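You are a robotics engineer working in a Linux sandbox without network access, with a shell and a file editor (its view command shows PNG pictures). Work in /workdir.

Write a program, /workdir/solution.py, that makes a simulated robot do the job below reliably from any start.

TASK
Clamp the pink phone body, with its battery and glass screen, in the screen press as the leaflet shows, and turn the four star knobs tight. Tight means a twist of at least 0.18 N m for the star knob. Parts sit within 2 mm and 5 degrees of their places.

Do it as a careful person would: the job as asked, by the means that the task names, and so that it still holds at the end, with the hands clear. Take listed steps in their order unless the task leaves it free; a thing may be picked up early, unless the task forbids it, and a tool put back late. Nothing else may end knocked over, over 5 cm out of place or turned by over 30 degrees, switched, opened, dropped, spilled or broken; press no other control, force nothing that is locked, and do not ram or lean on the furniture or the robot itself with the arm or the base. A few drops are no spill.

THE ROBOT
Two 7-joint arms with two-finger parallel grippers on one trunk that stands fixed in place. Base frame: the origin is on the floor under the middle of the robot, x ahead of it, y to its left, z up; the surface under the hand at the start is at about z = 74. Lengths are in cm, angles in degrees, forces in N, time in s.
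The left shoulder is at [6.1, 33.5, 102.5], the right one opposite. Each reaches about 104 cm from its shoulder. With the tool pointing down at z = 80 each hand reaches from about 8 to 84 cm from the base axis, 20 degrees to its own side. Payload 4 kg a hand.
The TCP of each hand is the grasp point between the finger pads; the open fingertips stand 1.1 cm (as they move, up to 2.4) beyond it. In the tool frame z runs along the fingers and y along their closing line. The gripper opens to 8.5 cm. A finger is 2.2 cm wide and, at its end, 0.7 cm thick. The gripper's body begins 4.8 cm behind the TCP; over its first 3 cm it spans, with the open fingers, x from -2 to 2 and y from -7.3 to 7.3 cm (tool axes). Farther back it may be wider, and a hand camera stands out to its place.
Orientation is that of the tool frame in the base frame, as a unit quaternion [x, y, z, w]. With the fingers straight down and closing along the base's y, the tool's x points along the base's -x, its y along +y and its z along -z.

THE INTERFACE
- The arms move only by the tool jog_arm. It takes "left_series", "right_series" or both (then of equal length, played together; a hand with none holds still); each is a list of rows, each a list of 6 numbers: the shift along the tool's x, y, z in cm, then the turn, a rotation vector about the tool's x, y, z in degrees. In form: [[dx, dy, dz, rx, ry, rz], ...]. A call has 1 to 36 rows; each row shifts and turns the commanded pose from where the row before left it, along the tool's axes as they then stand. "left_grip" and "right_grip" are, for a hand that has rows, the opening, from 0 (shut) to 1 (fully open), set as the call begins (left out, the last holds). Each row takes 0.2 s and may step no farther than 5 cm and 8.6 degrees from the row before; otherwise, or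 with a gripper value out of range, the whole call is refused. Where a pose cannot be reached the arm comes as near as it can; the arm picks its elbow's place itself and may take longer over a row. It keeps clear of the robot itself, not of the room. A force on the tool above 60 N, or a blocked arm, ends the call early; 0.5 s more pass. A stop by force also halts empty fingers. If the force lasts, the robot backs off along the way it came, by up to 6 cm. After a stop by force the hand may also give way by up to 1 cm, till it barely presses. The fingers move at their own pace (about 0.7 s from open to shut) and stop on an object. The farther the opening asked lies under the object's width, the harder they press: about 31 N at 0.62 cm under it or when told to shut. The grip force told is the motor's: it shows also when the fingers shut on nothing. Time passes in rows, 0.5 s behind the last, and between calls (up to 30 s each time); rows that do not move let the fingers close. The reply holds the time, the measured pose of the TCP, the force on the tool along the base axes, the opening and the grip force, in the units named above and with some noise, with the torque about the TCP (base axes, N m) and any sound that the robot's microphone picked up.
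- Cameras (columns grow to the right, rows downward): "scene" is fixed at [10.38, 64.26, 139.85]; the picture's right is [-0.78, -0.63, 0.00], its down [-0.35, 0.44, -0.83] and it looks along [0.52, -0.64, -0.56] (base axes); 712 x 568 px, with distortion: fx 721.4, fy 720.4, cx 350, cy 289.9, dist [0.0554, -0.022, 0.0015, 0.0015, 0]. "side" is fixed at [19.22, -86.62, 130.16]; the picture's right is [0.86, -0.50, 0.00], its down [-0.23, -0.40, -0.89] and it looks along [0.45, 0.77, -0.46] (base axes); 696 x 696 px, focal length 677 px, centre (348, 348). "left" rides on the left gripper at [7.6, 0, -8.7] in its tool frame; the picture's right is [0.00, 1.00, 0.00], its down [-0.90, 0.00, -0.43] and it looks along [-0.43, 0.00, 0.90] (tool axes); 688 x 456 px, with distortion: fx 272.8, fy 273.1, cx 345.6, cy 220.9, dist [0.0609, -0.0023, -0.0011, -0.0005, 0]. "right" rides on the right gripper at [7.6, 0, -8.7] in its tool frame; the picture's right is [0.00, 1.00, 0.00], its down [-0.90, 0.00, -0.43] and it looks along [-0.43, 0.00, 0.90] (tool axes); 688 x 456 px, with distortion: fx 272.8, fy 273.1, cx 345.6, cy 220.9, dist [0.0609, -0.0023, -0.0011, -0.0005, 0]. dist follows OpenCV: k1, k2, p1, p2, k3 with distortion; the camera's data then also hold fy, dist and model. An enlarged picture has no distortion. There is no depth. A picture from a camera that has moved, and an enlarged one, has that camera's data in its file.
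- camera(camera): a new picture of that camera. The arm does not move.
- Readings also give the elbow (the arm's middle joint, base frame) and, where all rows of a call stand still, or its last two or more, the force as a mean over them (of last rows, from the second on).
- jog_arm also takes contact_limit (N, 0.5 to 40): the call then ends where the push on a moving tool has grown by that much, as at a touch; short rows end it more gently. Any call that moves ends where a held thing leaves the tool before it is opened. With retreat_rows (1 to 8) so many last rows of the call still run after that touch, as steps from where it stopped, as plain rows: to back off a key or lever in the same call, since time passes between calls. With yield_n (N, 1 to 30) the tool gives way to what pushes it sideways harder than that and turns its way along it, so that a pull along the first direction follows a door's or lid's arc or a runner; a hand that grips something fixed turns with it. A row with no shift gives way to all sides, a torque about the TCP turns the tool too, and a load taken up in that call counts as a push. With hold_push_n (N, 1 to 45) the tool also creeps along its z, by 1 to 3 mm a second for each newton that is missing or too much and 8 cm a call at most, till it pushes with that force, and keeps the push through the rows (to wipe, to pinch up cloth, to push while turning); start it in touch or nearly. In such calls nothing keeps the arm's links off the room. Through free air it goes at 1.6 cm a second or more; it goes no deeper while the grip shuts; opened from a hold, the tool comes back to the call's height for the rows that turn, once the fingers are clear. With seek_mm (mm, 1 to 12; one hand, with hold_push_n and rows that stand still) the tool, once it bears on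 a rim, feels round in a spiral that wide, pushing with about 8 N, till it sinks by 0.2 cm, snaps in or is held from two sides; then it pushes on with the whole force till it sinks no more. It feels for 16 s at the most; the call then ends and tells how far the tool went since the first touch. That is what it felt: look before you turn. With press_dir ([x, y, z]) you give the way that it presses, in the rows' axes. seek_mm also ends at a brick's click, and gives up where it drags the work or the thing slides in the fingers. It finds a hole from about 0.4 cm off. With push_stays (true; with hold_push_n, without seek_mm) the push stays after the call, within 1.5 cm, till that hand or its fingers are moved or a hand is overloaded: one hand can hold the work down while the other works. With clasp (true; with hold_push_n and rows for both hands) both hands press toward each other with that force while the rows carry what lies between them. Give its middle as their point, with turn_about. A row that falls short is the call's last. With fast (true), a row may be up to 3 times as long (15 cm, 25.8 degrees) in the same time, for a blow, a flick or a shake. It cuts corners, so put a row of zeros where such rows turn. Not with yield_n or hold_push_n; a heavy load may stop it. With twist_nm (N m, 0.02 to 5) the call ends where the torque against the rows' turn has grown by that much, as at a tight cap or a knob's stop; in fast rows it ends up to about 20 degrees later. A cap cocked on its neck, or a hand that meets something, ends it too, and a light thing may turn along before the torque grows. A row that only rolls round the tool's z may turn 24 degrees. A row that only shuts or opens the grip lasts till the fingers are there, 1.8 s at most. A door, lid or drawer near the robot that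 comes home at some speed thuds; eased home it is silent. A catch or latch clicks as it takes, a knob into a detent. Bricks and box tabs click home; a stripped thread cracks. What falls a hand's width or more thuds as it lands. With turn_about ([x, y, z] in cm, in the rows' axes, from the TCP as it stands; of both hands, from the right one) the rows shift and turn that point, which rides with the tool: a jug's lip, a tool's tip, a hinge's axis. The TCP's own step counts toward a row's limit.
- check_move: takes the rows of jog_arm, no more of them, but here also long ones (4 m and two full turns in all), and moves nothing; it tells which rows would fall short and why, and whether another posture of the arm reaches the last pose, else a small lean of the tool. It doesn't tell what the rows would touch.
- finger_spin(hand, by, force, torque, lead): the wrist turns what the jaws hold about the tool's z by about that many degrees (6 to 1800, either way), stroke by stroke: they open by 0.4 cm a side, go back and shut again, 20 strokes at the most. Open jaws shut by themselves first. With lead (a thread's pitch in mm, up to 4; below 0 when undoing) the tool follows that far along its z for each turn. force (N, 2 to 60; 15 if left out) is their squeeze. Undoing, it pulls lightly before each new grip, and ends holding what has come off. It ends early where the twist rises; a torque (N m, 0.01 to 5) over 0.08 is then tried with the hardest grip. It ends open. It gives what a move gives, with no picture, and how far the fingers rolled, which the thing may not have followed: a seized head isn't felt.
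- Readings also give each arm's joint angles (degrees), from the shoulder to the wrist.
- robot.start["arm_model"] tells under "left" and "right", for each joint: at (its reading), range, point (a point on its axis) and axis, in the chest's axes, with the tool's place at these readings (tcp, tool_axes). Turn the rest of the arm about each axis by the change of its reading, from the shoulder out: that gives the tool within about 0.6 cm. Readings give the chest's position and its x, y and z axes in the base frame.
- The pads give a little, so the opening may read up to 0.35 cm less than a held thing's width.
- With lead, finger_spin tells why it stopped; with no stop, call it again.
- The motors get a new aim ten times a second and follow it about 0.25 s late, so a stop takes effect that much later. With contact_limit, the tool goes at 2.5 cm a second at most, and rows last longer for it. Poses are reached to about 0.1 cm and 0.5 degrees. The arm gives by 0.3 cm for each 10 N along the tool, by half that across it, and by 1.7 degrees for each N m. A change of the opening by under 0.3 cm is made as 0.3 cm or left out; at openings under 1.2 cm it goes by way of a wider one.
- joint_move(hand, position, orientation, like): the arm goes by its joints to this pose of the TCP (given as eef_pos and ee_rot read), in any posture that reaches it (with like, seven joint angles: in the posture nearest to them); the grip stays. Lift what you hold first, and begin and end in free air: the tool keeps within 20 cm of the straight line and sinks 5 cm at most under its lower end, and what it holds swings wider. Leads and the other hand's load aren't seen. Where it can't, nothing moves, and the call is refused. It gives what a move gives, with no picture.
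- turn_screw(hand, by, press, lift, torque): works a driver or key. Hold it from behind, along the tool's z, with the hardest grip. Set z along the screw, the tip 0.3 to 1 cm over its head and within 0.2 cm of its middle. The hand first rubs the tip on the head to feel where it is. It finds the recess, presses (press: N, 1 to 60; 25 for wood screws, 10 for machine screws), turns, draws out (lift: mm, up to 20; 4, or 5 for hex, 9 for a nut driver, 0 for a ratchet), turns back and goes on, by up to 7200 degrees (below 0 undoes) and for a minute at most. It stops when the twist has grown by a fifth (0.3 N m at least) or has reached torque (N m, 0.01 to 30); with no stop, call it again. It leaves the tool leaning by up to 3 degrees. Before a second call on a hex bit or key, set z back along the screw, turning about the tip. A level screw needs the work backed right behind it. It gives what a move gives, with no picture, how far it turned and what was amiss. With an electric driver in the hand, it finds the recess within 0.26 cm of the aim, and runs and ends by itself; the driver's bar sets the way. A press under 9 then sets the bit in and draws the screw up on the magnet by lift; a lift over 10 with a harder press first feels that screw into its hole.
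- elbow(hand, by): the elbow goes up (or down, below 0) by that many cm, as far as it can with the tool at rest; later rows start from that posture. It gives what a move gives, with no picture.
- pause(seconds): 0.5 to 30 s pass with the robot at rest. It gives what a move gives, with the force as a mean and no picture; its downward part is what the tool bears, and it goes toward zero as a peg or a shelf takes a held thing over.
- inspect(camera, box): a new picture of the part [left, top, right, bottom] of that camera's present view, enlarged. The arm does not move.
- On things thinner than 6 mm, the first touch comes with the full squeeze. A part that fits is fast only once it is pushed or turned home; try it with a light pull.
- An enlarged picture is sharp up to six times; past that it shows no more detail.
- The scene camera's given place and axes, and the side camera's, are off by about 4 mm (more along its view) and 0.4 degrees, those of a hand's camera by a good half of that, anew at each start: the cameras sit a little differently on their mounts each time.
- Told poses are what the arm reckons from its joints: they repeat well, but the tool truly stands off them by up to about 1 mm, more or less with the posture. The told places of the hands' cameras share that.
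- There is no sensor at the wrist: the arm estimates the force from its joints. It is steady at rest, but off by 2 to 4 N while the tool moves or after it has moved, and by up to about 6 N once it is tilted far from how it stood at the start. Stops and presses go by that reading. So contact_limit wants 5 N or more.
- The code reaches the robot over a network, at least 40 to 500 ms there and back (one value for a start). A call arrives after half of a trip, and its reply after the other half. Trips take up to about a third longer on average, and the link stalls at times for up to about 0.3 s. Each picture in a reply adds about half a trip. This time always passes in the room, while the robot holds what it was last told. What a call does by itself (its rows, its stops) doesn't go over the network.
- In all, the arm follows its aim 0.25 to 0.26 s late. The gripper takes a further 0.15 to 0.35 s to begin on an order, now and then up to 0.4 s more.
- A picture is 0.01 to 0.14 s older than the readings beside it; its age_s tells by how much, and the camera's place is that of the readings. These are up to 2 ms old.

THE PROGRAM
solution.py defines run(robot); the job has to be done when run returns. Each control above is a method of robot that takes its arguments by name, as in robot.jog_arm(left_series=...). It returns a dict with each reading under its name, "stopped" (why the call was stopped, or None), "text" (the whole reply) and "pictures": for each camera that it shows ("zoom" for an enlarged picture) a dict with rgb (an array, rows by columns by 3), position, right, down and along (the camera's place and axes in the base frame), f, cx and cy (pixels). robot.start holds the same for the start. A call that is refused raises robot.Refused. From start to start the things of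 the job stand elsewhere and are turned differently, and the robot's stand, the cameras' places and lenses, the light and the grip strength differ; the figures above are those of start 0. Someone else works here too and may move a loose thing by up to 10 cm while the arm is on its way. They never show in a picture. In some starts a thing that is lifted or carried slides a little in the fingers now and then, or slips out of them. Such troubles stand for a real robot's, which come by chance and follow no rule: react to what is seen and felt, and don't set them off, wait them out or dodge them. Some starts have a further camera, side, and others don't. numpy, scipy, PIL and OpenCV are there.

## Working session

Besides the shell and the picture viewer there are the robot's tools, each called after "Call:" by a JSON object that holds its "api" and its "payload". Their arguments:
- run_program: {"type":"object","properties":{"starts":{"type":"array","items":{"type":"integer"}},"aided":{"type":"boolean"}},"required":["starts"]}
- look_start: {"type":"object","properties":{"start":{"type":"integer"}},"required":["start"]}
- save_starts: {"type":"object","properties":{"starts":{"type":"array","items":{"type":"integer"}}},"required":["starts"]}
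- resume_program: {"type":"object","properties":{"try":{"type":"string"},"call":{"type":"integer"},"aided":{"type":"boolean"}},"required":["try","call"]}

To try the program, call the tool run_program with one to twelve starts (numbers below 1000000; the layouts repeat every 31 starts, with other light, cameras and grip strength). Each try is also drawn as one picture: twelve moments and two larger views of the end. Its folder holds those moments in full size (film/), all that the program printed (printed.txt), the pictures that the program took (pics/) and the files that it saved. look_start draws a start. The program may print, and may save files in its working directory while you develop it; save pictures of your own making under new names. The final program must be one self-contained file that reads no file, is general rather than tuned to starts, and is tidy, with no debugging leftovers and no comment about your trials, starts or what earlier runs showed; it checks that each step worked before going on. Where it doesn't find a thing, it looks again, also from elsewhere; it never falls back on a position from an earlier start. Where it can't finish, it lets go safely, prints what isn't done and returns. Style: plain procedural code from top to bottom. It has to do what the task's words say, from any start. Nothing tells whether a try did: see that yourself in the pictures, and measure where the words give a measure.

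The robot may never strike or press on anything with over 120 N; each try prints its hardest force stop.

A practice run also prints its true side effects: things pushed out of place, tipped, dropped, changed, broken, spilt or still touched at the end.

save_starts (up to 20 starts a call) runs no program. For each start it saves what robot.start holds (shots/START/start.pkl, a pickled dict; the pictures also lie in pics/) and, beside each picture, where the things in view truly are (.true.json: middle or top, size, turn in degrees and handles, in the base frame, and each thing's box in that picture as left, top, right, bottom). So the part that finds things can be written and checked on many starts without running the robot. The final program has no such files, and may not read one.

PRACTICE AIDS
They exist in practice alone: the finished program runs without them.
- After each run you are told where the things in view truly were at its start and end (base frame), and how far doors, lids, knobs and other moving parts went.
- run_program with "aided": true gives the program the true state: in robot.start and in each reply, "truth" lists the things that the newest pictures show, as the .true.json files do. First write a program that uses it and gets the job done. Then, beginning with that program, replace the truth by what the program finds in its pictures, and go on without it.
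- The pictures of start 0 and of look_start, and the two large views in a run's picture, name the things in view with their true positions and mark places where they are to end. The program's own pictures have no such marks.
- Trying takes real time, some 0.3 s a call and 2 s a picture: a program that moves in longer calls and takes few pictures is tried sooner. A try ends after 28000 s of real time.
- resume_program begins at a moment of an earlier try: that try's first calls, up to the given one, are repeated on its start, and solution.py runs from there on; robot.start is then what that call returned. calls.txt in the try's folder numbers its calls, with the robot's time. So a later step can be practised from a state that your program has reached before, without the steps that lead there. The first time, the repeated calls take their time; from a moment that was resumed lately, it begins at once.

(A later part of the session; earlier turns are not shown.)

View /workdir/view/pn.png

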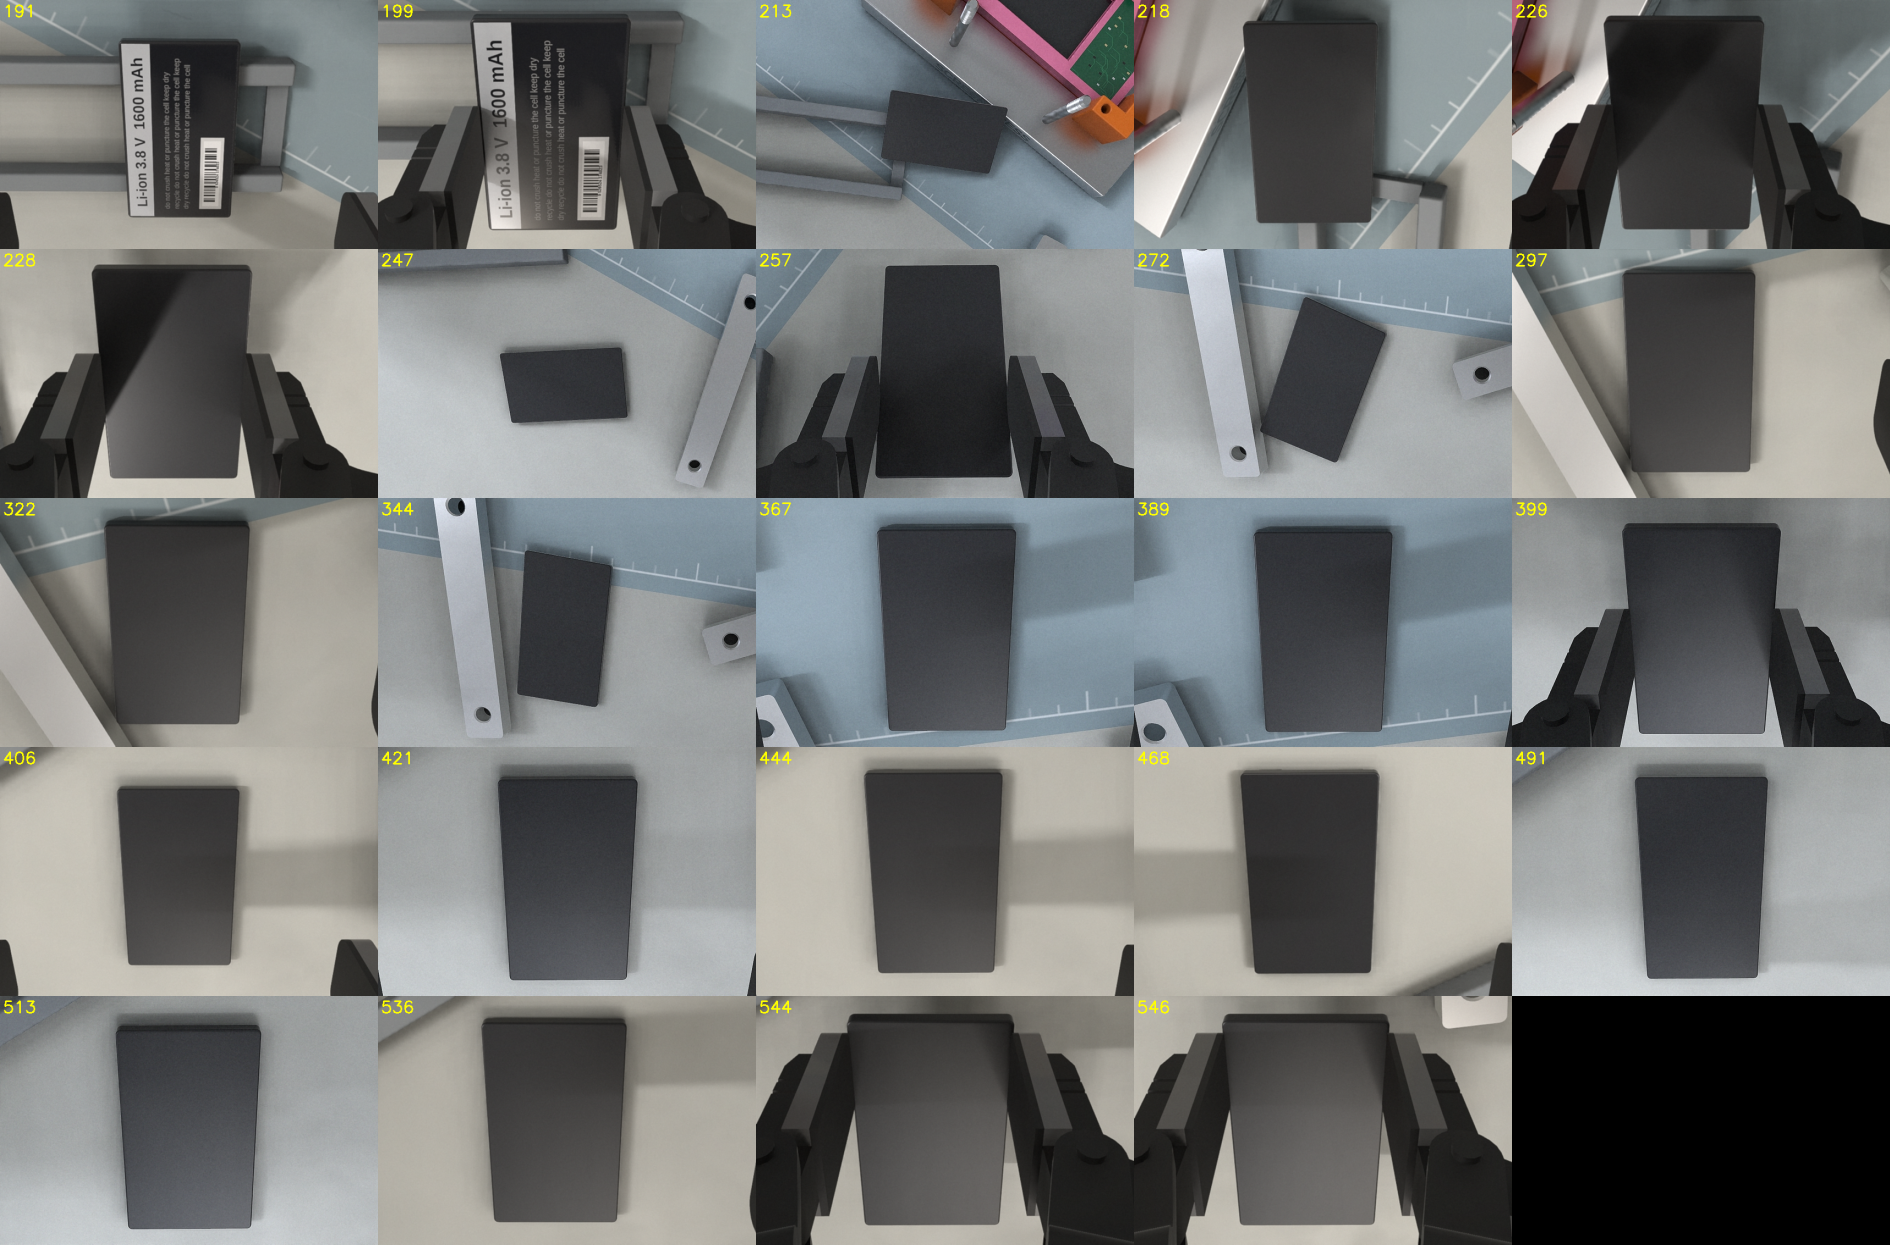

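Call:
{"api": "run_program", "payload": {"starts": [29,143]}}

```text
start 29: the program ran to its end; ended at 445 s after 199 calls; force stops 0; side effects: none; picture: runs/043_start29/film.png
truly, at the start (base frame, cm): corner guide middle [68.7, -15.7, 75.2], turned -39.0 degrees; corner guide middle [56.2, -17.1, 75.2], turned -66.0 degrees; corner guide middle [91.5, -28.9, 75.2], turned 95.0 degrees; corner guide middle [54.8, -9.7, 75.2], turned -55.0 degrees; pink phone body middle [54.2, 25.8, 75.3], turned -18.0 degrees; slim battery middle [51.4, 17.2, 75.2], turned -18.0 degrees; glass screen middle [74.2, 29.1, 75.1], turned -19.0 degrees; foam pad middle [71.3, 20.6, 75.3], turned -19.0 degrees; pressure plate middle [56.7, -28.3, 74.5], turned -81.0 degrees; cross bar middle [40.0, -6.0, 74.5], turned 91.0 degrees; cross bar middle [78.6, -34.4, 74.5], turned -143.0 degrees; star knob middle [74.7, -21.4, 75.0], turned -149.0 degrees; star knob middle [76.4, -14.4, 75.0], turned -166.0 degrees; star knob middle [48.9, -35.0, 75.0], turned 110.0 degrees; star knob middle [78.4, -6.4, 75.0], turned 82.0 degrees; parts rest middle [52.8, 21.5, 74.5], turned -108.0 degrees
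truly, at the end (base frame, cm): corner guide middle [62.9, 6.0, 76.6], turned 90.0 degrees; corner guide middle [68.2, -5.9, 76.6], turned -90.0 degrees; corner guide middle [91.4, -27.2, 75.2], turned 93.0 degrees; corner guide middle [68.2, 5.9, 76.6], turned 0.0 degrees; pink phone body middle [54.2, 25.8, 75.3], turned -18.0 degrees; slim battery middle [51.4, 17.2, 75.2], turned -18.0 degrees; glass screen middle [74.2, 29.1, 75.1], turned -19.0 degrees; foam pad middle [71.3, 20.6, 75.3], turned -19.0 degrees; pressure plate middle [56.7, -28.3, 74.5], turned -81.0 degrees; cross bar middle [40.0, -6.0, 74.5], turned 91.0 degrees; cross bar middle [78.6, -34.4, 74.5], turned -143.0 degrees; star knob middle [74.7, -21.4, 75.0], turned -149.0 degrees; star knob middle [76.4, -14.4, 75.0], turned -166.0 degrees; star knob middle [48.9, -35.0, 75.0], turned 110.0 degrees; star knob middle [78.4, -6.4, 75.0], turned 82.0 degrees; yellow lead middle [45.8, 49.0, 74.2]
Not finished: the fingers cannot get at the corner guide. Still to do: corner guide, phone body, battery, glass screen, foam pad, pressure plate, cross bar, star knob, tightening the star knobs.
[141 249s] NOPLAN guide; [153 275s] NOPLAN guide; [153 275s] NOPLAN guide; [153 275s] PUSH guide right [ 90.65 -31.57  77.59] 30 [-0.17  1.99  0.  ]; [174 342s] NOPLAN guide; [174 342s] NOPLAN guide; [186 389s] NOPLAN guide; [186 389s] NOPLAN guide; [198 435s] NOPLAN guide; [199 445s] END cpu 119 real 481

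start 143: the program ran to its end; ended at 1477 s after 1057 calls; force stops 0; side effects: none; picture: runs/043_start143/film.png
truly, at the start (base frame, cm): corner guide middle [78.8, -36.7, 75.2], turned 163.0 degrees; corner guide middle [51.7, -45.3, 75.2], turned 118.0 degrees; corner guide middle [59.1, -19.6, 75.2], turned 94.0 degrees; corner guide middle [74.3, -12.2, 75.2], turned 32.0 degrees; pink phone body middle [42.3, 8.0, 75.3], turned 30.0 degrees; slim battery middle [46.8, 0.2, 75.2], turned 30.0 degrees; glass screen middle [63.4, 26.4, 75.1], turned -10.0 degrees; foam pad middle [61.8, 17.5, 75.3], turned -10.0 degrees; pressure plate middle [61.7, -33.7, 74.5], turned -5.0 degrees; cross bar middle [47.4, -31.4, 74.5], turned -155.0 degrees; cross bar middle [44.7, -15.1, 74.5], turned 99.0 degrees; star knob middle [73.2, -26.3, 75.0], turned 164.0 degrees; star knob middle [66.8, -41.5, 75.0], turned -74.0 degrees; star knob middle [61.2, -25.5, 75.0], turned 72.0 degrees; star knob middle [67.6, -18.6, 75.0], turned 104.0 degrees; parts rest middle [44.6, 4.1, 74.5], turned -60.0 degrees
truly, at the end (base frame, cm): corner guide middle [63.2, -11.0, 76.6], turned -90.0 degrees; corner guide middle [57.8, -11.0, 76.6], turned -180.0 degrees; corner guide middle [57.8, 1.0, 76.6], turned 90.0 degrees; corner guide middle [63.2, 1.0, 76.6], turned 0.0 degrees; pink phone body middle [60.6, -5.1, 75.9], turned -90.0 degrees; slim battery middle [60.6, -3.9, 76.1], turned -90.0 degrees; glass screen middle [60.4, -5.1, 76.4], turned -90.0 degrees; foam pad middle [60.5, -5.0, 76.9], turned -90.0 degrees; pressure plate middle [60.5, -4.9, 77.7], turned 90.0 degrees; cross bar middle [60.5, -1.4, 78.7], turned -90.0 degrees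; cross bar middle [60.6, -8.6, 78.7], turned 90.0 degrees; star knob middle [55.7, -8.6, 80.2], turned 3.0 degrees; star knob middle [65.3, -8.6, 80.2], turned 119.0 degrees; star knob middle [55.7, -1.4, 80.2], turned -49.0 degrees; star knob middle [65.3, -1.4, 80.2], turned -90.0 degrees; purple cell middle [52.4, -51.5, 77.6], turned -90.0 degrees
Done: the phone is clamped and the four star knobs are tight.
[99 131s] SLIPPED guide [ 57.49 -10.89  81.2 ]; [103 134s] UNSEATED guide; [125 171s] ASIDE guide [40.49 -7.02 74.02] 0 0.0; [325 425s] AGAIN plate; [764 1197s] ROUND [45. 45. 46. 45.] [ 0.02  0.05  0.02 -0.02]; [856 1283s] ROUND [45. 45. 45. 45.] [-0.06  0.01  0.    0.01]; [964 1386s] ROUND [35.  0.  1.  1.] [0.24 0.25 0.33 0.32]; [1056 1473s] ROUND [0. 1. 1. 1.] [0.21 0.27 0.27 0.29]; [1057 1477s] END cpu 85 real 1947
```

```bash
cd /workdir && ls && wc -l src/* && ls runs | tail -30 && ls runs/043_start29 runs/042_start143
```

```text
dev
pics
runs
shots
solution.py
src
start0
view
   100 src/a_geom.py
   102 src/b_shapes.py
   108 src/c_parts.py
   268 src/d_vision.py
   325 src/e_arm.py
   119 src/f_look.py
   149 src/g_find.py
   188 src/g_gone.py
   282 src/h_handle.py
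   450 src/i_act.py
   138 src/k_knobs.py
    21 src/y_begin.py
    33 src/z_run.py
  2283 total
037_start125
038_start118
039_start118
040_start118
041_start118
041_start126
041_start127
041_start128
041_start129
041_start130
041_start131
041_start132
041_start133
041_start134
041_start135
041_start136
042_start137
042_start138
042_start139
042_start140
042_start141
042_start142
042_start143
042_start144
042_start27
042_start28
042_start29
042_start30
043_start143
043_start29
runs/042_start143:
calls.txt
film
film.png
pics
printed.txt
solution.py

runs/043_start29:
calls.txt
dbg_0040_scan.jpg
dbg_0041_sight_body.jpg
dbg_0042_sight_foam.jpg
dbg_0043_sight_glass.jpg
dbg_0044_sight_battery.jpg
dbg_0045_sight_knob.jpg
dbg_0047_scan.jpg
dbg_0048_sight_guide.jpg
dbg_0049_sight_bar.jpg
dbg_0050_sight_bar.jpg
dbg_0053_scan.jpg
dbg_0054_sight_plate.jpg
dbg_0055_sight_guide.jpg
dbg_0056_sight_guide.jpg
dbg_0057_sight_knob.jpg
dbg_0058_sight_knob.jpg
dbg_0059_sight_knob.jpg
dbg_0060_sight_bar.jpg
dbg_0062_scan.jpg
dbg_0063_sight_guide.jpg
dbg_0065_sight_guide.jpg
dbg_0073_held_guide.jpg
dbg_0075_held_guide.jpg
dbg_0076_press.jpg
dbg_0082_held_guide.jpg
dbg_0084_held_guide.jpg
dbg_0087_press.jpg
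dbg_0088_placed_guide.jpg
dbg_0091_sight_guide.jpg
dbg_0099_held_guide.jpg
dbg_0101_held_guide.jpg
dbg_0102_press.jpg
dbg_0108_held_guide.jpg
dbg_0111_held_guide.jpg
dbg_0114_press.jpg
dbg_0115_placed_guide.jpg
dbg_0118_sight_guide.jpg
dbg_0126_held_guide.jpg
dbg_0128_held_guide.jpg
dbg_0129_press.jpg
dbg_0135_held_guide.jpg
dbg_0137_held_guide.jpg
dbg_0140_press.jpg
dbg_0141_placed_guide.jpg
dbg_0153_fallen0_guide.jpg
dbg_0153_fallen1_guide.jpg
dbg_0153_fallen2_guide.jpg
dbg_0174_fallen0_guide.jpg
dbg_0174_fallen1_guide.jpg
dbg_0174_fallen2_guide.jpg
dbg_0186_fallen0_guide.jpg
dbg_0186_fallen1_guide.jpg
dbg_0186_fallen2_guide.jpg
dbg_0198_fallen0_guide.jpg
dbg_0198_fallen1_guide.jpg
dbg_0198_fallen2_guide.jpg
film
film.png
job.pkl
job_0063.pkl
job_0088.pkl
job_0115.pkl
job_0141.pkl
loc_0147.pkl
loc_0153.pkl
loc_0168.pkl
loc_0174.pkl
loc_0180.pkl
loc_0186.pkl
loc_0192.pkl
loc_0198.pkl
log.txt
pics
printed.txt
solution.py
```

```bash
cd /workdir && cat src/e_arm.py src/h_handle.py
```

```text
# ---------------------------------------------------------------- the arms

HANDS = ("left", "right")
DOWN = turn(y=180)
FULL_WIDTH = 8.5
EMPTY = 0.65  # jaws that have shut so far past a part's width do not hold it
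UPPER_ARM, FOREARM, WRIST_TO_TCP, STRETCH = 42.1, 31.4, 30.95, 72.7


def call(job, control, **arguments):
    reply = getattr(job["robot"], control)(**arguments)
    if "left_eef_pos" in reply:
        job["now"] = reply
    return reply


def tool(job, hand):
    pose = shift(*(job["now"][hand + "_eef_pos"] + job["offset"][hand]))
    pose[:3, :3] = Rotation.from_quat(job["now"][hand + "_ee_rot"]).as_matrix()
    return pose


def opening(job, hand):
    return float(job["now"][hand + "_gripper_width"])


def force(job, hand):
    return np.array(job["now"][hand + "_contact_force"], float)


def tip(width):
    """How far the fingertips stand beyond the TCP; the fingers swing on links."""
    return np.sqrt(5.75 ** 2 - (width / 2 - 0.55) ** 2) - 3.27


def hand_blocks(width):
    """The gripper, its cameras and the wrist as boxes in the tool frame."""
    w, t = width / 2, tip(width)
    finger = [(1.1, w, w + 0.8, t - 3.8, t), (0.8, w + 0.8, w + 1.6, t - 4.0, t - 1.0),
              (1.4, w + 0.1, w + 2.2, t - 6.5, t - 3.7), (1.4, w + 1.0, w + 3.2, t - 7.5, t - 4.6),
              (2.0, 0.6 * w, w + 2.0, -7.8, t - 6.0)]
    return [(-x, x, s * y0, s * y1, z0, z1) for x, y0, y1, z0, z1 in finger for s in (1, -1)] + [
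        (-1.5, 1.5, -7.3, 7.3, -8.0, -4.8), (-3.8, 3.8, -6.5, 6.5, -12.0, -6.5),
        (-4.4, 4.4, -4.4, 4.4, -34.0, -12.0), (-6.8, -3.0, -2.5, 2.5, -11.5, -6.8),
        (3.0, 8.5, -4.6, 4.6, -17.0, -13.0), (4.0, 10.2, -2.0, 2.0, -12.0, -7.2)]


def box_points(x0, x1, y0, y1, z0, z1, spacing):
    """Points all over the faces of a box."""
    lines = [np.linspace(a, b, int(np.ceil(abs(b - a) / spacing)) + 1)
             for a, b in ((x0, x1), (y0, y1), (z0, z1))]
    points = np.stack(np.meshgrid(*lines, indexing="ij"), -1)
    face = np.ones(points.shape[:3], bool)
    face[1:-1, 1:-1, 1:-1] = False
    return points[face]


@lru_cache(maxsize=None)
def hand_points(width):
    """Points on the hand, and the room that each should keep round it."""
    points = np.concatenate([box_points(*b, 0.6 if k < 4 else 1.2 if k < 10 else 2.5)
                             for k, b in enumerate(hand_blocks(width))])
    return points, np.interp(points[:, 2], (-12, -5, -1.5), (1.5, 0.7, 0.1))


def hand_cover(width, pose):
    return apply(pose, np.concatenate([block(*b)["triangle"] for b in hand_blocks(width)[:12]]))


def wrist_of(pose):
    return pose[:3, 3] - WRIST_TO_TCP * pose[:3, 2]


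def posture(job, hand, pose):
    """With the elbow up: the arm's stretch, the wrist's bend, its twist and the tool's roll."""
    line = wrist_of(pose) - job["shoulder"][hand]
    stretch = float(norm(line))
    ahead = line / stretch
    upward = unit(np.array([0.0, 0.0, 1.0]) - ahead[2] * ahead)
    cos = np.clip((stretch ** 2 + FOREARM ** 2 - UPPER_ARM ** 2) / (2 * stretch * FOREARM), -1, 1)
    sin = np.sqrt(1 - cos ** 2)
    forearm, under = cos * ahead - sin * upward, -sin * ahead - cos * upward
    local = pose[:3, :3].T @ forearm
    twist = bearing((pose[:3, 2] @ under, pose[:3, 2] @ np.cross(forearm, under)))
    return stretch, float(np.degrees(np.arccos(np.clip(local[2], -1, 1)))), twist, -bearing(local)


def reachable(job, hand, pose, spare=0.0):
    stretch, bend, twist, roll = posture(job, hand, pose)
    across = bearing(wrist_of(pose) - job["shoulder"][hand]) * (-1 if hand == "left" else 1)
    return (28 < stretch <= STRETCH + 0.01 - spare and across < 75
            and 25 < bend < 110 and abs(twist) < 75 and abs(roll) < 155)


def drawn_in(job, hand, pose):
    """The pose, shifted toward the shoulder on the level as far as the arm's length demands."""
    line = wrist_of(pose) - job["shoulder"][hand]
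    over = norm(line[:2]) - np.sqrt(STRETCH ** 2 - line[2] ** 2)
    return shift(*(-max(over, 0.0) * unit(line[:2]))) @ pose


def obstacle(pose, x0, x1, y0, y1, z0, z1):
    return (inv(pose @ shift((x0 + x1) / 2, (y0 + y1) / 2, (z0 + z1) / 2)),
            np.array([x1 - x0, y1 - y0, z1 - z0]) / 2)


def part_box(kind):
    x, y, z = KINDS[kind]["size"]
    return -x / 2, x / 2, -y / 2, y / 2, 0.0, z


def furniture(job, hand):
    """Boxes round the press, the leaflet, the wall and the work places to either side."""
    press, leaflet = job["press"][hand], job["leaflet"]
    boxes = [obstacle(job["site"], *b) for b in (
        (-150, 150, 39, 80, -50, 150), (44, 90, -9.3, -0.5, -1, 1.8), (45.4, 90, -8, -1.7, -1, 7),
        (42.7, 90, 1.5, 13, -1, 1.6), (52, 90, 0, 15, -1, 7), (52, 120, 18, 40, -1, 30), (-120, -43, 0, 40, -1, 13))]
    boxes.append(obstacle(press, -9.5, 9.5, -6.2, 6.2, -1, PLATE_TOP))
    boxes += [obstacle(press, x - 0.3, x + 0.3, y - 0.3, y + 0.3, 0, STUD_TOP) for x, y in STUDS]
    reach = 21.3
    if leaflet is None:
        leaflet, reach = job["site"] @ shift(y=17.5), 32.0
    return boxes + [obstacle(leaflet @ turn(x=LEAFLET_SLOPE), -reach, reach, -1, 31, -1.5, 0),
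                    obstacle(leaflet @ turn(x=LEAFLET_SLOPE), 4 - reach, reach - 4, -1, 26, -14, 0),
                    obstacle(leaflet, -reach, reach, 0, 20, -1, 0.5)]


def obstacles(job, hand, but=None):
    boxes = sum(job["racks"].values(), furniture(job, hand))
    for kind, seat in job["placed"]:
        if seat is not but:
            arms = [(-1.3, 1.3, 0.3, 1.3, 0, 2.4), (0.3, 1.3, -1.3, 1.3, 0, 2.4)]
            boxes += [obstacle(job["press"][hand] @ seat, *b)
                      for b in (arms if kind == "guide" else [part_box(kind)])]
    return boxes + [obstacle(p["pose"], *part_box(p["kind"])) for p in job["loose"] if p is not but]


def distances(points, boxes):
    """From each point to the nearest box; below zero inside one."""
    nearest = np.full(len(points), 99.0)
    for into, half in boxes:
        out = abs(apply(into, points)) - half
        nearest = np.minimum(nearest, norm(np.maximum(out, 0)) + np.minimum(out.max(1), 0))
    return nearest


def room(job, hand, pose, width, boxes):
    """How much more room than it needs the hand has at this pose."""
    points, need = hand_points(round(width, 1))
    need = np.maximum(job["caution"] * need, 0.1)
    points = apply(pose, points)
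    if (points[:, 2] - need).min() < job["press"][hand][2, 3] - 0.15:
        return -1.0
    return float((distances(points, boxes) - need).min())


def between(a, b, step=4.0, degrees=8.0):
    """Poses along the straight way from a to b."""
    change = gap(a, b)
    count = int(max(1, np.ceil(norm(change[:3]) / step), np.ceil(norm(change[3:]) / degrees)))
    return [a @ nudge(change * (k + 1) / count) for k in range(count)]


def follow(job, hand, way, stopped, touching):
    """Keep track of the commanded pose, from which rows count; the readings scatter round it."""
    aim, measured = way[-1], tool(job, hand)
    off, gone = gap(aim, measured), gap(way[0], aim)
    if stopped and touching and "row's line" in stopped:
        line = [way[0]] + [p for a, b in zip(way, way[1:]) for p in between(a, b, 0.02, 0.5)]
        aim, doubt = min(line, key=lambda p: norm(gap(p, measured) * (1, 1, 1, 0.05, 0.05, 0.05))), 1.0
    elif stopped or norm(off[:3]) > 0.8 + touching or norm(off[3:]) > 3 + 3 * touching:
        aim, doubt, stopped = measured, 4.0, stopped or "fell short"
    else:
        doubt = job["doubt"][hand] + 0.03 + (0.08 * norm(gone[:3])) ** 2 + (0.015 * norm(gone[3:])) ** 2
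        if not touching:
            doubt /= doubt + 1
            aim = aim @ nudge(np.r_[doubt * off[:3], 0.4 * doubt * off[3:]])
    job["aim"][hand], job["doubt"][hand] = aim, doubt
    return stopped


def jog(job, hand, poses, width=None, touching=False, **options):
    """Lead the hand through the poses. Gives the reason if it was stopped."""
    if width is not None:
        options[hand + "_grip"] = float(np.clip(width / FULL_WIDTH, 0, 1))
    for first in range(0, len(poses), 36):
        way = [job["aim"][hand]] + poses[first:first + 36]
        options[hand + "_series"] = [gap(a, b).round(4).tolist() for a, b in zip(way, way[1:])]
        stopped = call(job, "jog_arm", **options)["stopped"]
        stopped = follow(job, hand, way, stopped, touching or "contact_limit" in options)
        load = job["load"]
        if load and (opening(job, load["hand"]) < load["grasp"]["width"] - EMPTY or "left the tool" in str(stopped)):
            raise Slipped
        if stopped:
            return stopped
    return None


def move(job, hand, pose, width=None, step=4.0, **options):
    return jog(job, hand, between(job["aim"][hand], pose, step), width, **options)


def grip(job, hand, width):
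    """Set the fingers; a stop halts them, so the order is given again."""
    for _ in range(4):
        if not jog(job, hand, [job["aim"][hand]] * 3, width, touching=True):
            return


def settle(job, hand, pose, heights=(0.7, 0.4, 0.2, 0.0)):
    """Come down on the pose in short moves, each of which corrects the aim."""
    for height in heights:
        move(job, hand, shift(z=height) @ pose, step=0.4)


def lean_and_yaw(pose):
    """A tool's orientation as a turn about the vertical, followed by a lean (a rotation vector)."""
    axis = np.cross([0.0, 0.0, -1.0], pose[:3, 2])
    lean = unit(axis) * (180 - tilt_of(pose))
    return lean, yaw_of(inv(turn(*lean)) @ pose @ DOWN)


def route(job, hand, goal, height):
    """Poses that go up to the height, across, and down to the goal, rolling the way the wrist can."""
    start = job["aim"][hand]
    a, b = (drawn_in(job, hand, shift(z=max(height - p[2, 3], 0)) @ p) for p in (start, goal))
    (lean_a, yaw_a), (lean_b, yaw_b) = lean_and_yaw(a), lean_and_yaw(b)
    roll = -bearing(start[:3, :3].T @ (wrist_of(start) - np.array(job["now"][hand + "_elbow"])))
    roll += wrap(posture(job, hand, a)[3] - roll)
    slew = wrap(bearing(wrist_of(b) - job["shoulder"][hand]) - bearing(wrist_of(a) - job["shoulder"][hand]))
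    expected = slew + roll - posture(job, hand, b)[3]
    yaw_by = expected + wrap(yaw_b - yaw_a - expected)
    count = int(max(1, np.ceil(norm(b[:3, 3] - a[:3, 3]) / 3.5),
                    np.ceil((abs(yaw_by) + norm(lean_b - lean_a)) / 8.2)))
    across = [drawn_in(job, hand, shift(*(a[:3, 3] + t * (b[:3, 3] - a[:3, 3])))
                       @ turn(*(lean_a + t * (lean_b - lean_a))) @ turn(z=yaw_a + t * yaw_by) @ DOWN)
              for t in np.arange(1, count + 1) / count]
    return between(start, a, 3.0) + across + between(b, goal, 3.0)


def way_is_clear(job, hand, poses, width):
    boxes, load = obstacles(job, hand), job["load"]
    if any(room(job, hand, pose, width, boxes) < 0.5 for pose in poses):
        return False
    if not load:
        return True
    boxes.append(obstacle(job["press"][hand], -99, 99, -99, 99, -9, 0))
    points = apply(load["pose"], box_points(*part_box(load["kind"]), 1.0))
    return all(distances(apply(pose, points), boxes).min() > 0.8 for pose in poses)


def travel(job, hand, goal, width=None):
    """Take the hand to a pose in free air, by the lowest clear way."""
    for _ in range(2):
        start = job["aim"][hand]
        widest = max(opening(job, hand), width or 0.0)
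        for climb in (0, 2, 4, 7, 11, 16, 22):
            poses = route(job, hand, goal, min(start[2, 3], goal[2, 3]) + climb)
            fine = [p for a, b in zip([start] + poses, poses) for p in between(a, b, 1.8)]
            middle = [p for p in fine if all(apart(p, q) > 0.5 or norm(gap(p, q)[3:]) > 5 for q in (start, goal))]
            if not job["press"] or way_is_clear(job, hand, middle, widest):
                break
        stopped = jog(job, hand, poses, width)
        if not stopped:
            return
        if "left the tool" not in stopped:
            break
    note("DETOUR", gap(goal, tool(job, hand)))
    move(job, hand, drawn_in(job, hand, shift(z=7) @ job["aim"][hand]))
    if contorted(job, hand):
        change_posture(job, hand, parking(job, hand))
    change_posture(job, hand, drawn_in(job, hand, shift(z=7) @ goal))
    move(job, hand, goal, width)


def elbow_up(job, hand, pose):
    """The joint angles with which the arm reaches the pose, its elbow up."""
    stretch, bend, twist, roll = posture(job, hand, pose)
    line = wrist_of(pose) - job["shoulder"][hand]
    elbow = np.arccos(np.clip((stretch ** 2 - UPPER_ARM ** 2 - FOREARM ** 2) / (2 * UPPER_ARM * FOREARM), -1, 1))
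    raised = (bearing((norm(line[:2]), line[2]))
              + bearing((UPPER_ARM + FOREARM * np.cos(elbow), FOREARM * np.sin(elbow))))
    side = -1 if hand == "left" else 1
    return np.array([side * bearing(line), 90 - raised, 0.0, np.degrees(elbow), -side * twist, bend, -side * roll])


def contorted(job, hand):
    """Whether the shoulder or the wrist is turned the wrong way round, and so near a joint's end."""
    off = job["now"][hand + "_joint angles"] - elbow_up(job, hand, tool(job, hand))
    return max(abs(off[0]), abs(off[4])) > 100


def change_posture(job, hand, pose):
    """Go to the pose by the joints, ending with the elbow up."""
    try:
        call(job, "joint_move", hand=hand, position=(pose[:3, 3] - job["offset"][hand]).tolist(),
             orientation=Rotation.from_matrix(pose[:3, :3]).as_quat().tolist(), like=elbow_up(job, hand, pose).tolist())
        note("POSTURE", hand, job["now"][hand + "_joint angles"])
        job["aim"][hand], job["doubt"][hand] = tool(job, hand), 1.0
    except job["robot"].Refused:
        note("REFUSED", __import__("sys").exc_info()[1])
        move(job, hand, pose)


def parking(job, hand):
    side = 1 if hand == "left" else -1
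    roll = np.clip(posture(job, hand, job["aim"][hand])[3], -110, 110)
    return shift(*job["shoulder"][hand]) @ shift(36, 12 * side, -4) @ turn(z=180 + 18 * side - roll) @ DOWN


def park(job, hand):
    pose = parking(job, hand)
    if norm(gap(pose, job["aim"][hand])[:3]) > 2:
        travel(job, hand, pose)
    if contorted(job, hand):
        change_posture(job, hand, pose)


def take_turn(job, hand):
    """Only one hand works over the bench at a time."""
    park(job, HANDS[1 - HANDS.index(hand)])
    if contorted(job, hand):
        park(job, hand)


# ---------------------------------------------------------------- choosing a grip

# How far the pads reach past the middle of what they bear on, and how far they lie to its side.
BITES = ((0.7, 0), (0.35, 0), (0.35, 0.7), (0.35, -0.7), (0.1, 0.95), (0.1, -0.95))


def grip_pose(kind, yaw, lean, along=0.0, skew=0.0):
    """The tool's pose in the part's frame: jaws level, leaning about their closing line."""
    spec = KINDS[kind]
    leaning = DOWN @ turn(y=lean)
    pad = apply(leaning, box_points(-1.1, 1.1, 0, 0, tip(spec["width"]) - 3.7, tip(spec["width"]), 0.1))
    tips = spec["tips"] if kind not in ("guide", "knob") else np.interp(abs(lean), (10, 45), (spec["tips"], 0.3))
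    lift = tips - pad[:, 2].min()
    bearing_part = pad[(pad[:, 2] + lift >= spec["side"][0]) & (pad[:, 2] + lift <= spec["side"][1])]
    return turn(z=yaw) @ shift(along) @ turn(z=skew) @ shift(-bearing_part[:, 0].mean(), 0, lift) @ leaning


@lru_cache(maxsize=None)
def grips(kind):
    """The ways to hold a part. A rough one only serves to fetch it nearer."""
    width, found = KINDS[kind]["width"], []
    ways = {"guide": [(yaw, 0.3 if yaw < 180 else -0.3, 0) for yaw in (0, 90, 180, 270)],
            "knob": [(yaw, 0, 0) for yaw in range(0, 360, 60)],
            "bar": [(yaw, x, skew) for yaw in (0, 180) for x in (0, -3, 3) for skew in (0, -25, 25, -50, 50)],
            "plate": [(yaw, x, skew) for yaw in (0, 180) for x in (0, -3, 3) for skew in (0, -20, 20)]}
    for yaw, along, skew in ways.get(kind, [(0, 0, 0), (180, 0, 0)]):
        span = (width + 2.2 * np.sin(np.radians(abs(skew)))) / np.cos(np.radians(skew))
        for lean in (0, 5, -5, 10, -10, 20, -20, 30, -30, 40, -40, 50, -50):
            effort = 0.3 * abs(lean) + (30 if 10 < abs(lean) < 30 else 15) * (skew / 25) ** 2 + 4 * abs(along)
            found.append({"pose": grip_pose(kind, yaw, lean, along, skew), "held": grip_pose(kind, yaw, lean, along),
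                          "lean": lean, "yaw": yaw, "span": span, "width": width, "rest": np.eye(4), "effort": effort,
                          "rough": bool(skew or abs(along) > 1 or abs(lean) > 30)})
    return sorted(found, key=lambda grasp: grasp["effort"])


def round_grips(kind, lying):
    """Grips from all sides on a tipped guide or knob: pose, width, effort and how it can then be set down."""
    width, height = KINDS[kind]["width"], KINDS[kind]["size"][2]
    middle = shift(0.8, 0.8, 1.2) if kind == "guide" else shift(z=1.35)
    yaws = (0, 90, 180, 270) if kind == "guide" else bearing(lying[2]) + np.arange(0, 360, 45)
    for lean in range(-180, 180, 6):
        left = lean - np.clip(lean, -26, 50)
        for depth, across in BITES[:len(BITES) if kind == "guide" else 4]:
            bite = DOWN @ turn(y=lean) @ shift(across, 0, depth - tip(width))
            effort = 8 * abs(across) - 15 * depth
            for yaw in yaws:
                cheek = apply(turn(z=-yaw), middle[:3, 3]) * (1, 0, 1)
                yield (turn(z=yaw) @ shift(*cheek) @ bite, width, effort + 1.5 * abs(left) + 0.3 * abs(lean),
                       turn(y=-left) @ turn(z=-yaw))
            for yaw in (45, 225) if kind == "guide" and not across else ():
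                yield (turn(z=yaw) @ shift(z=1.2) @ bite, 3.65, effort + 10 + 1.5 * abs(left) + 0.3 * abs(lean),
                       turn(y=-left) @ turn(z=-yaw))
            for way in (90, -90):
                yield (shift(*middle[:2, 3], height / 2) @ turn(x=way) @ bite, height, effort + 300,
                       shift(*-lying[:3, 3]) @ lying)


def edge_grips(kind, lying):
    """Grips on a flat part that slopes; where its low edge rests on something, the jaws slope less."""
    length, width, height = KINDS[kind]["size"]
    slope, side = abs(bearing(lying[2, 2:0:-1])), np.copysign(1, lying[2, 1])
    for roll in [90] if slope > 60 else np.linspace(0, slope, int(min(slope / 4, 4)) + 1):
        cos, sin = np.cos(np.radians(roll)), np.sin(np.radians(roll))
        pinch = shift(y=-side * width / 2) @ turn(x=-side * roll) @ shift(y=side * (width * cos - height * sin) / 2)
        for yaw in (0, 180):
            for lean in (0, 8, -8, 18, -18, 30, -30, 45, -45):
                plain = grip_pose(kind, yaw, lean)
                for along in np.linspace(-1, 1, 7) * (length / 2 - 1.4):
                    for lift in (0.0, 0.12):
                        yield (shift(along) @ pinch @ shift(z=lift + (roll > 60) * (width * sin - 0.9)) @ plain,
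                               width * cos + height * sin, roll + 0.4 * abs(lean) + 4 * abs(along) + 40 * lift,
                               turn(x=side * min(roll, 48)))


def turning_grips(kind):
    """Steep grips at the end of a flat part, to stand it on its other end so that it tips over."""
    spec = KINDS[kind]
    for yaw in (0, 180):
        for lean in (48, 54):
            yield (shift(z=-spec["tips"]) @ grip_pose(kind, yaw, lean, spec["size"][0] / 2 - 2), spec["width"],
                   -2 * lean, turn(y=-104) @ turn(z=-yaw))


def odd_grips(part):
    """The ways to hold a part that lies askew, so as to set it down anew."""
    kind, found = part["kind"], []
    ways = list((round_grips if kind in ("guide", "knob") else edge_grips)(kind, part["pose"]))
    if part.get("face down"):
        ways += turning_grips(kind)
    for pose, width, effort, rest in ways:
        lean = 180 - tilt_of(part["pose"] @ pose)
        if lean < 55:
            found.append({"pose": pose, "held": pose, "span": width, "width": width, "rest": rest,
                          "effort": effort + 0.01 * lean ** 2, "rough": True})
    return sorted(found, key=lambda grasp: grasp["effort"])


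def backed_off(pose, by):
    """The tool's pose drawn back upward, along the faces of its pads."""
    return shift(*(by * unit(np.array([0.0, 0.0, 1.0]) - pose[2, 1] * pose[:3, 1]))) @ pose


def can_hold(job, hand, pose, width, boxes, lift=2.0):
    return (reachable(job, hand, pose) and reachable(job, hand, backed_off(pose, lift))
            and room(job, hand, pose, width, boxes) >= 0)


def strain(job, hand, pose):
    stretch, _, _, roll = posture(job, hand, pose)
    return 0.03 * abs(roll) + 3 * max(stretch - 71, 0)


def free_seats(job, kind):
    return [seat for seat in SEATS[kind] if not any(k == kind and apart(s, seat) < 1 for k, s in job["placed"])]


def sweep(job, hand, seat, lean):
    """The widest clockwise stroke round a knob's seat: its first and last yaw there."""
    grasp, at = grip_pose("knob", 0, lean), job["press"][hand] @ shift(*seat[:3, 3])
    boxes = furniture(job, hand) + [obstacle(job["press"][hand] @ other, *part_box("knob")[:5], 2.7)
                                    for other in SEATS["knob"] if apart(other, seat) > 1]
    middle = bearing(at[:3, 3] - job["shoulder"][hand]) + 180 - yaw_of(at)
    best, first = (0.0, 0.0), None
    for yaw in middle + np.arange(153, -154, -9):
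        if not can_hold(job, hand, at @ turn(z=yaw) @ grasp, KNOB_OPEN, boxes):
            first = None
            continue
        first = yaw if first is None else first
        best = max(best, (first, yaw), key=lambda arc: arc[0] - arc[1])
    return best


def seatings(job, kind):
    """The ways to put a part in place, by hand and grip: the effort, and the seat."""
    spec, found = KINDS[kind], {}
    for hand in HANDS:
        boxes, press = obstacles(job, hand), job["press"][hand] @ shift(z=0.45 if kind == "battery" else 0.15)
        for seat in free_seats(job, kind):
            arcs = {lean: sweep(job, hand, seat, lean) for lean in (0, 10, 20, 30)} if kind == "knob" else {}
            for k, grasp in enumerate(grips(kind)):
                choices = [found.get((hand, k), (np.inf, None))]
                if kind == "knob":
                    first, last = arcs.get(grasp["lean"], (0, 0))
                    if first - last > 70:
                        choices.append(((306 - first + last) / 2, seat @ turn(z=first - grasp["yaw"])))
                elif not grasp["rough"]:
                    choices += [(abs(grasp["lean"]) + strain(job, hand, press @ way @ grasp["held"]), way)
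                                for way in turned(seat, range(0, 360, spec["period"]))
                                if can_hold(job, hand, press @ way @ grasp["held"], spec["width"] + LET_GO, boxes,
                                            spec["entry"] + HOVER - seat[2, 3])]
                if choices[-1][1] is not None:
                    found[hand, k] = min(choices, key=lambda choice: choice[0])
    return found


def takings(job, part, ways):
    """Which of the ways to take a loose part are open, by hand and grip: the effort, and how wide to open."""
    found = {}
    for hand in HANDS:
        boxes, enough = obstacles(job, hand, part), len(found) + 10
        failed = [pose for kind, h, pose in job["misses"] if (kind, h) == (part["kind"], hand)]
        for k, grasp in enumerate(ways):
            pose = part["pose"] @ grasp["pose"]
            if grasp["rough"] and len(found) > enough + 20 * len(failed):
                continue
            for spare, effort in ((1.4, 0), (0.7, 15)):
                width = min(grasp["span"] + spare + 0.3, FULL_WIDTH)
                on_the_way = [(pose, grasp["width"] + 0.3)] + [(backed_off(pose, by), width) for by in (1.5, 3)]
                if can_hold(job, hand, pose, width, boxes) and not (
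                        part.get("askew") and any(room(job, hand, *stage, boxes) < 0 for stage in on_the_way)):
                    effort += 20 * sum(norm(gap(miss, grasp["pose"]) / (2, 2, 2, 16, 16, 16)) < 1 for miss in failed)
                    found[hand, k] = effort + grasp["effort"] + strain(job, hand, pose), grasp["span"] + spare
                    break
    return found


def free_spots(job, hand, kind, part=None):
    """Places within the hand's reach with room for a part and the fingers round it, or else the roomiest."""
    press = job["press"][hand]
    spots = apply(press, grid(28, 4) + (6, 0, 0))
    spots = spots[(spots[:, 0] > press[0, 3] - 25) & (spots[:, 0] < press[0, 3] + 6)
                  & (norm((spots - job["shoulder"][hand])[:, :2]) < STRETCH - 3)]
    clear = distances(spots + (0, 0, 0.5), obstacles(job, hand, part))
    return spots[clear >= min(KINDS[kind]["size"][0] / 2 + 3, np.sort(clear)[-12])]


def lies_free(kind, pose, boxes):
    return distances(apply(pose, box_points(*part_box(kind), 1.0)), boxes).min() > 1.5


def detour(job, part, taken, seated):
    """A spot where the part can be set down in one grip, and taken to its seat in another."""
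    kind, ways = part["kind"], grips(part["kind"])
    firsts = sorted(taken, key=lambda way: taken[way][0])[:4]
    seconds = sorted(seated, key=lambda way: seated[way][0])[:6]
    boxes, choices = obstacles(job, firsts[0][0], part), []
    for spot in free_spots(job, firsts[0][0], kind, part):
        for pose in turned(shift(*spot), range(0, 360, 30)):
            first, second = ([(efforts[hand, k][0] + strain(job, hand, pose @ ways[k]["held"]), (hand, k))
                              for hand, k in best if reachable(job, hand, pose @ ways[k]["held"], 1.5)]
                             for efforts, best in ((taken, firsts), (seated, seconds)))
            if first and second:
                carry = 0.1 * (apart(pose, part["pose"]) + apart(pose, job["press"]["left"]))
                choices.append((min(first)[0] + min(second)[0] + carry, min(first)[1], min(second)[1], pose))
    for effort, first, second, pose in sorted(choices, key=lambda choice: choice[0]):
        if lies_free(kind, pose, boxes) and all(
                can_hold(job, hand, pose @ ways[k]["held"], KINDS[kind]["width"] + 2, boxes)
                for hand, k in (first, second)):
            return [{"effort": effort + REGRIP, "way": first, "spot": pose}]
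    return []


def plan(job, part, seated):
    """The easiest way on for a part: straight to a seat, or to where it can be taken anew.

    What lies askew may be in the way of the others, and so comes first.
    """
    ways = odd_grips(part) if part.get("askew") else grips(part["kind"])
    taken = takings(job, part, ways)
    if part.get("askew"):
        plans = [{"effort": taken[way][0] - 999, "way": way} for way in taken]
    else:
        plans = [{"effort": taken[way][0] + seated[way][0], "way": way, "seat": seated[way][1]}
                 for way in taken if way in seated]
        if taken and seated and not any(p["effort"] < REGRIP for p in plans):
            plans += detour(job, part, taken, seated)
    if not plans:
        return None
    best = min(plans, key=lambda p: p["effort"])
    hand, k = best["way"]
    return dict(best, part=part, hand=hand, grasp=ways[k], width=taken[hand, k][1])


def pushes_for(job, hand, part):
    """The shifts for which a part has room, with those first that bring it nearest to a free spot."""
    points = apply(part["pose"], SKINS[part["kind"]]["point"]) + (0, 0, 0.15)
    boxes, spots = obstacles(job, hand, part), free_spots(job, hand, part["kind"], part)
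    allowed, found = min(distances(points, boxes).min(), 0.0) - 0.2, []
    for frame in turned(level(part["pose"], 0), range(0, 360, 15)):
        for by in range(1, 9):
            if distances(points + by * frame[:3, 0], boxes).min() < allowed:
                break
            if by % 2 == 0:
                found.append(by * frame[:3, 0])
    return sorted(found, key=lambda way: norm(spots - points.mean(0) - way).min() - 0.2 * norm(way))


def pushing_poses(job, hand, part, way):
    """Poses of the shut hand for shifting a part that way: just behind it, or else on top of a small one."""
    points = apply(part["pose"], SKINS[part["kind"]]["point"])
    frame = shift(*points.mean(0)[:2], job["press"][hand][2, 3]) @ turn(z=bearing(way))
    points = apply(inv(frame), points)
    lane = points[abs(points[:, 1]) < 1.4]
    rear = lane[lane[:, 0] < lane[:, 0].min() + 0.5]
    outward = bearing(frame[:3, 3] - job["shoulder"][hand]) - bearing(way)
    behind, on_top = [], []
    for aside, lean, yaw in product((0, 0.8, -0.8), (0, -5, 15, 30, 45, 55), (90, 270, 0, 180)):
        facing = turn(z=outward) @ turn(y=-lean) @ turn(z=yaw - outward) @ DOWN
        tips = apply(facing, box_points(-1.1, 1.1, -0.8, 0.8, -1.0, tip(0), 0.4))
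        for z in np.maximum((rear[:, 2].min(), rear[:, 2].mean() - 0.1), 0.06):
            low = tips[tips[:, 2] - tips[:, 2].min() < max(rear[:, 2].max() - z, 0.2)]
            behind.append(frame @ shift(rear[:, 0].min() - 0.3 - low[:, 0].max(), aside - low[:, 1].mean(),
                                        z - tips[:, 2].min()) @ facing)
        if part["kind"] in ("guide", "knob") and lean < 20:
            top = points[abs(points[:, 1] - 2 * aside) < 0.9, 2].max(initial=0.5)
            on_top.append(frame @ shift(-0.2, 2 * aside, top - 0.15) @ facing @ shift(z=-tip(0)))
    itself = [obstacle(part["pose"], *part_box(part["kind"]))]
    return [pose for pose in behind if room(job, hand, pose, 0.0, itself) > -0.6] + on_top


def plan_push(job, part):
    """How to push a part that is hemmed in toward the open bench: the hand, its first pose and its shift."""
    hands = HANDS[::1 if part["pose"][1, 3] > 0 else -1]
    for way, hand in product(pushes_for(job, hands[0], part), hands):
        boxes = obstacles(job, hand, part)
        for pose in pushing_poses(job, hand, part, way):
            if (all(can_hold(job, hand, shift(*(t * way)) @ pose, 0.0, boxes) for t in np.linspace(0, 1, 6))
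                    and all(room(job, hand, shift(z=z) @ pose, 0.0, boxes) >= 0 for z in (1.5, 3, 5))):
                return hand, pose, way
    return None
```

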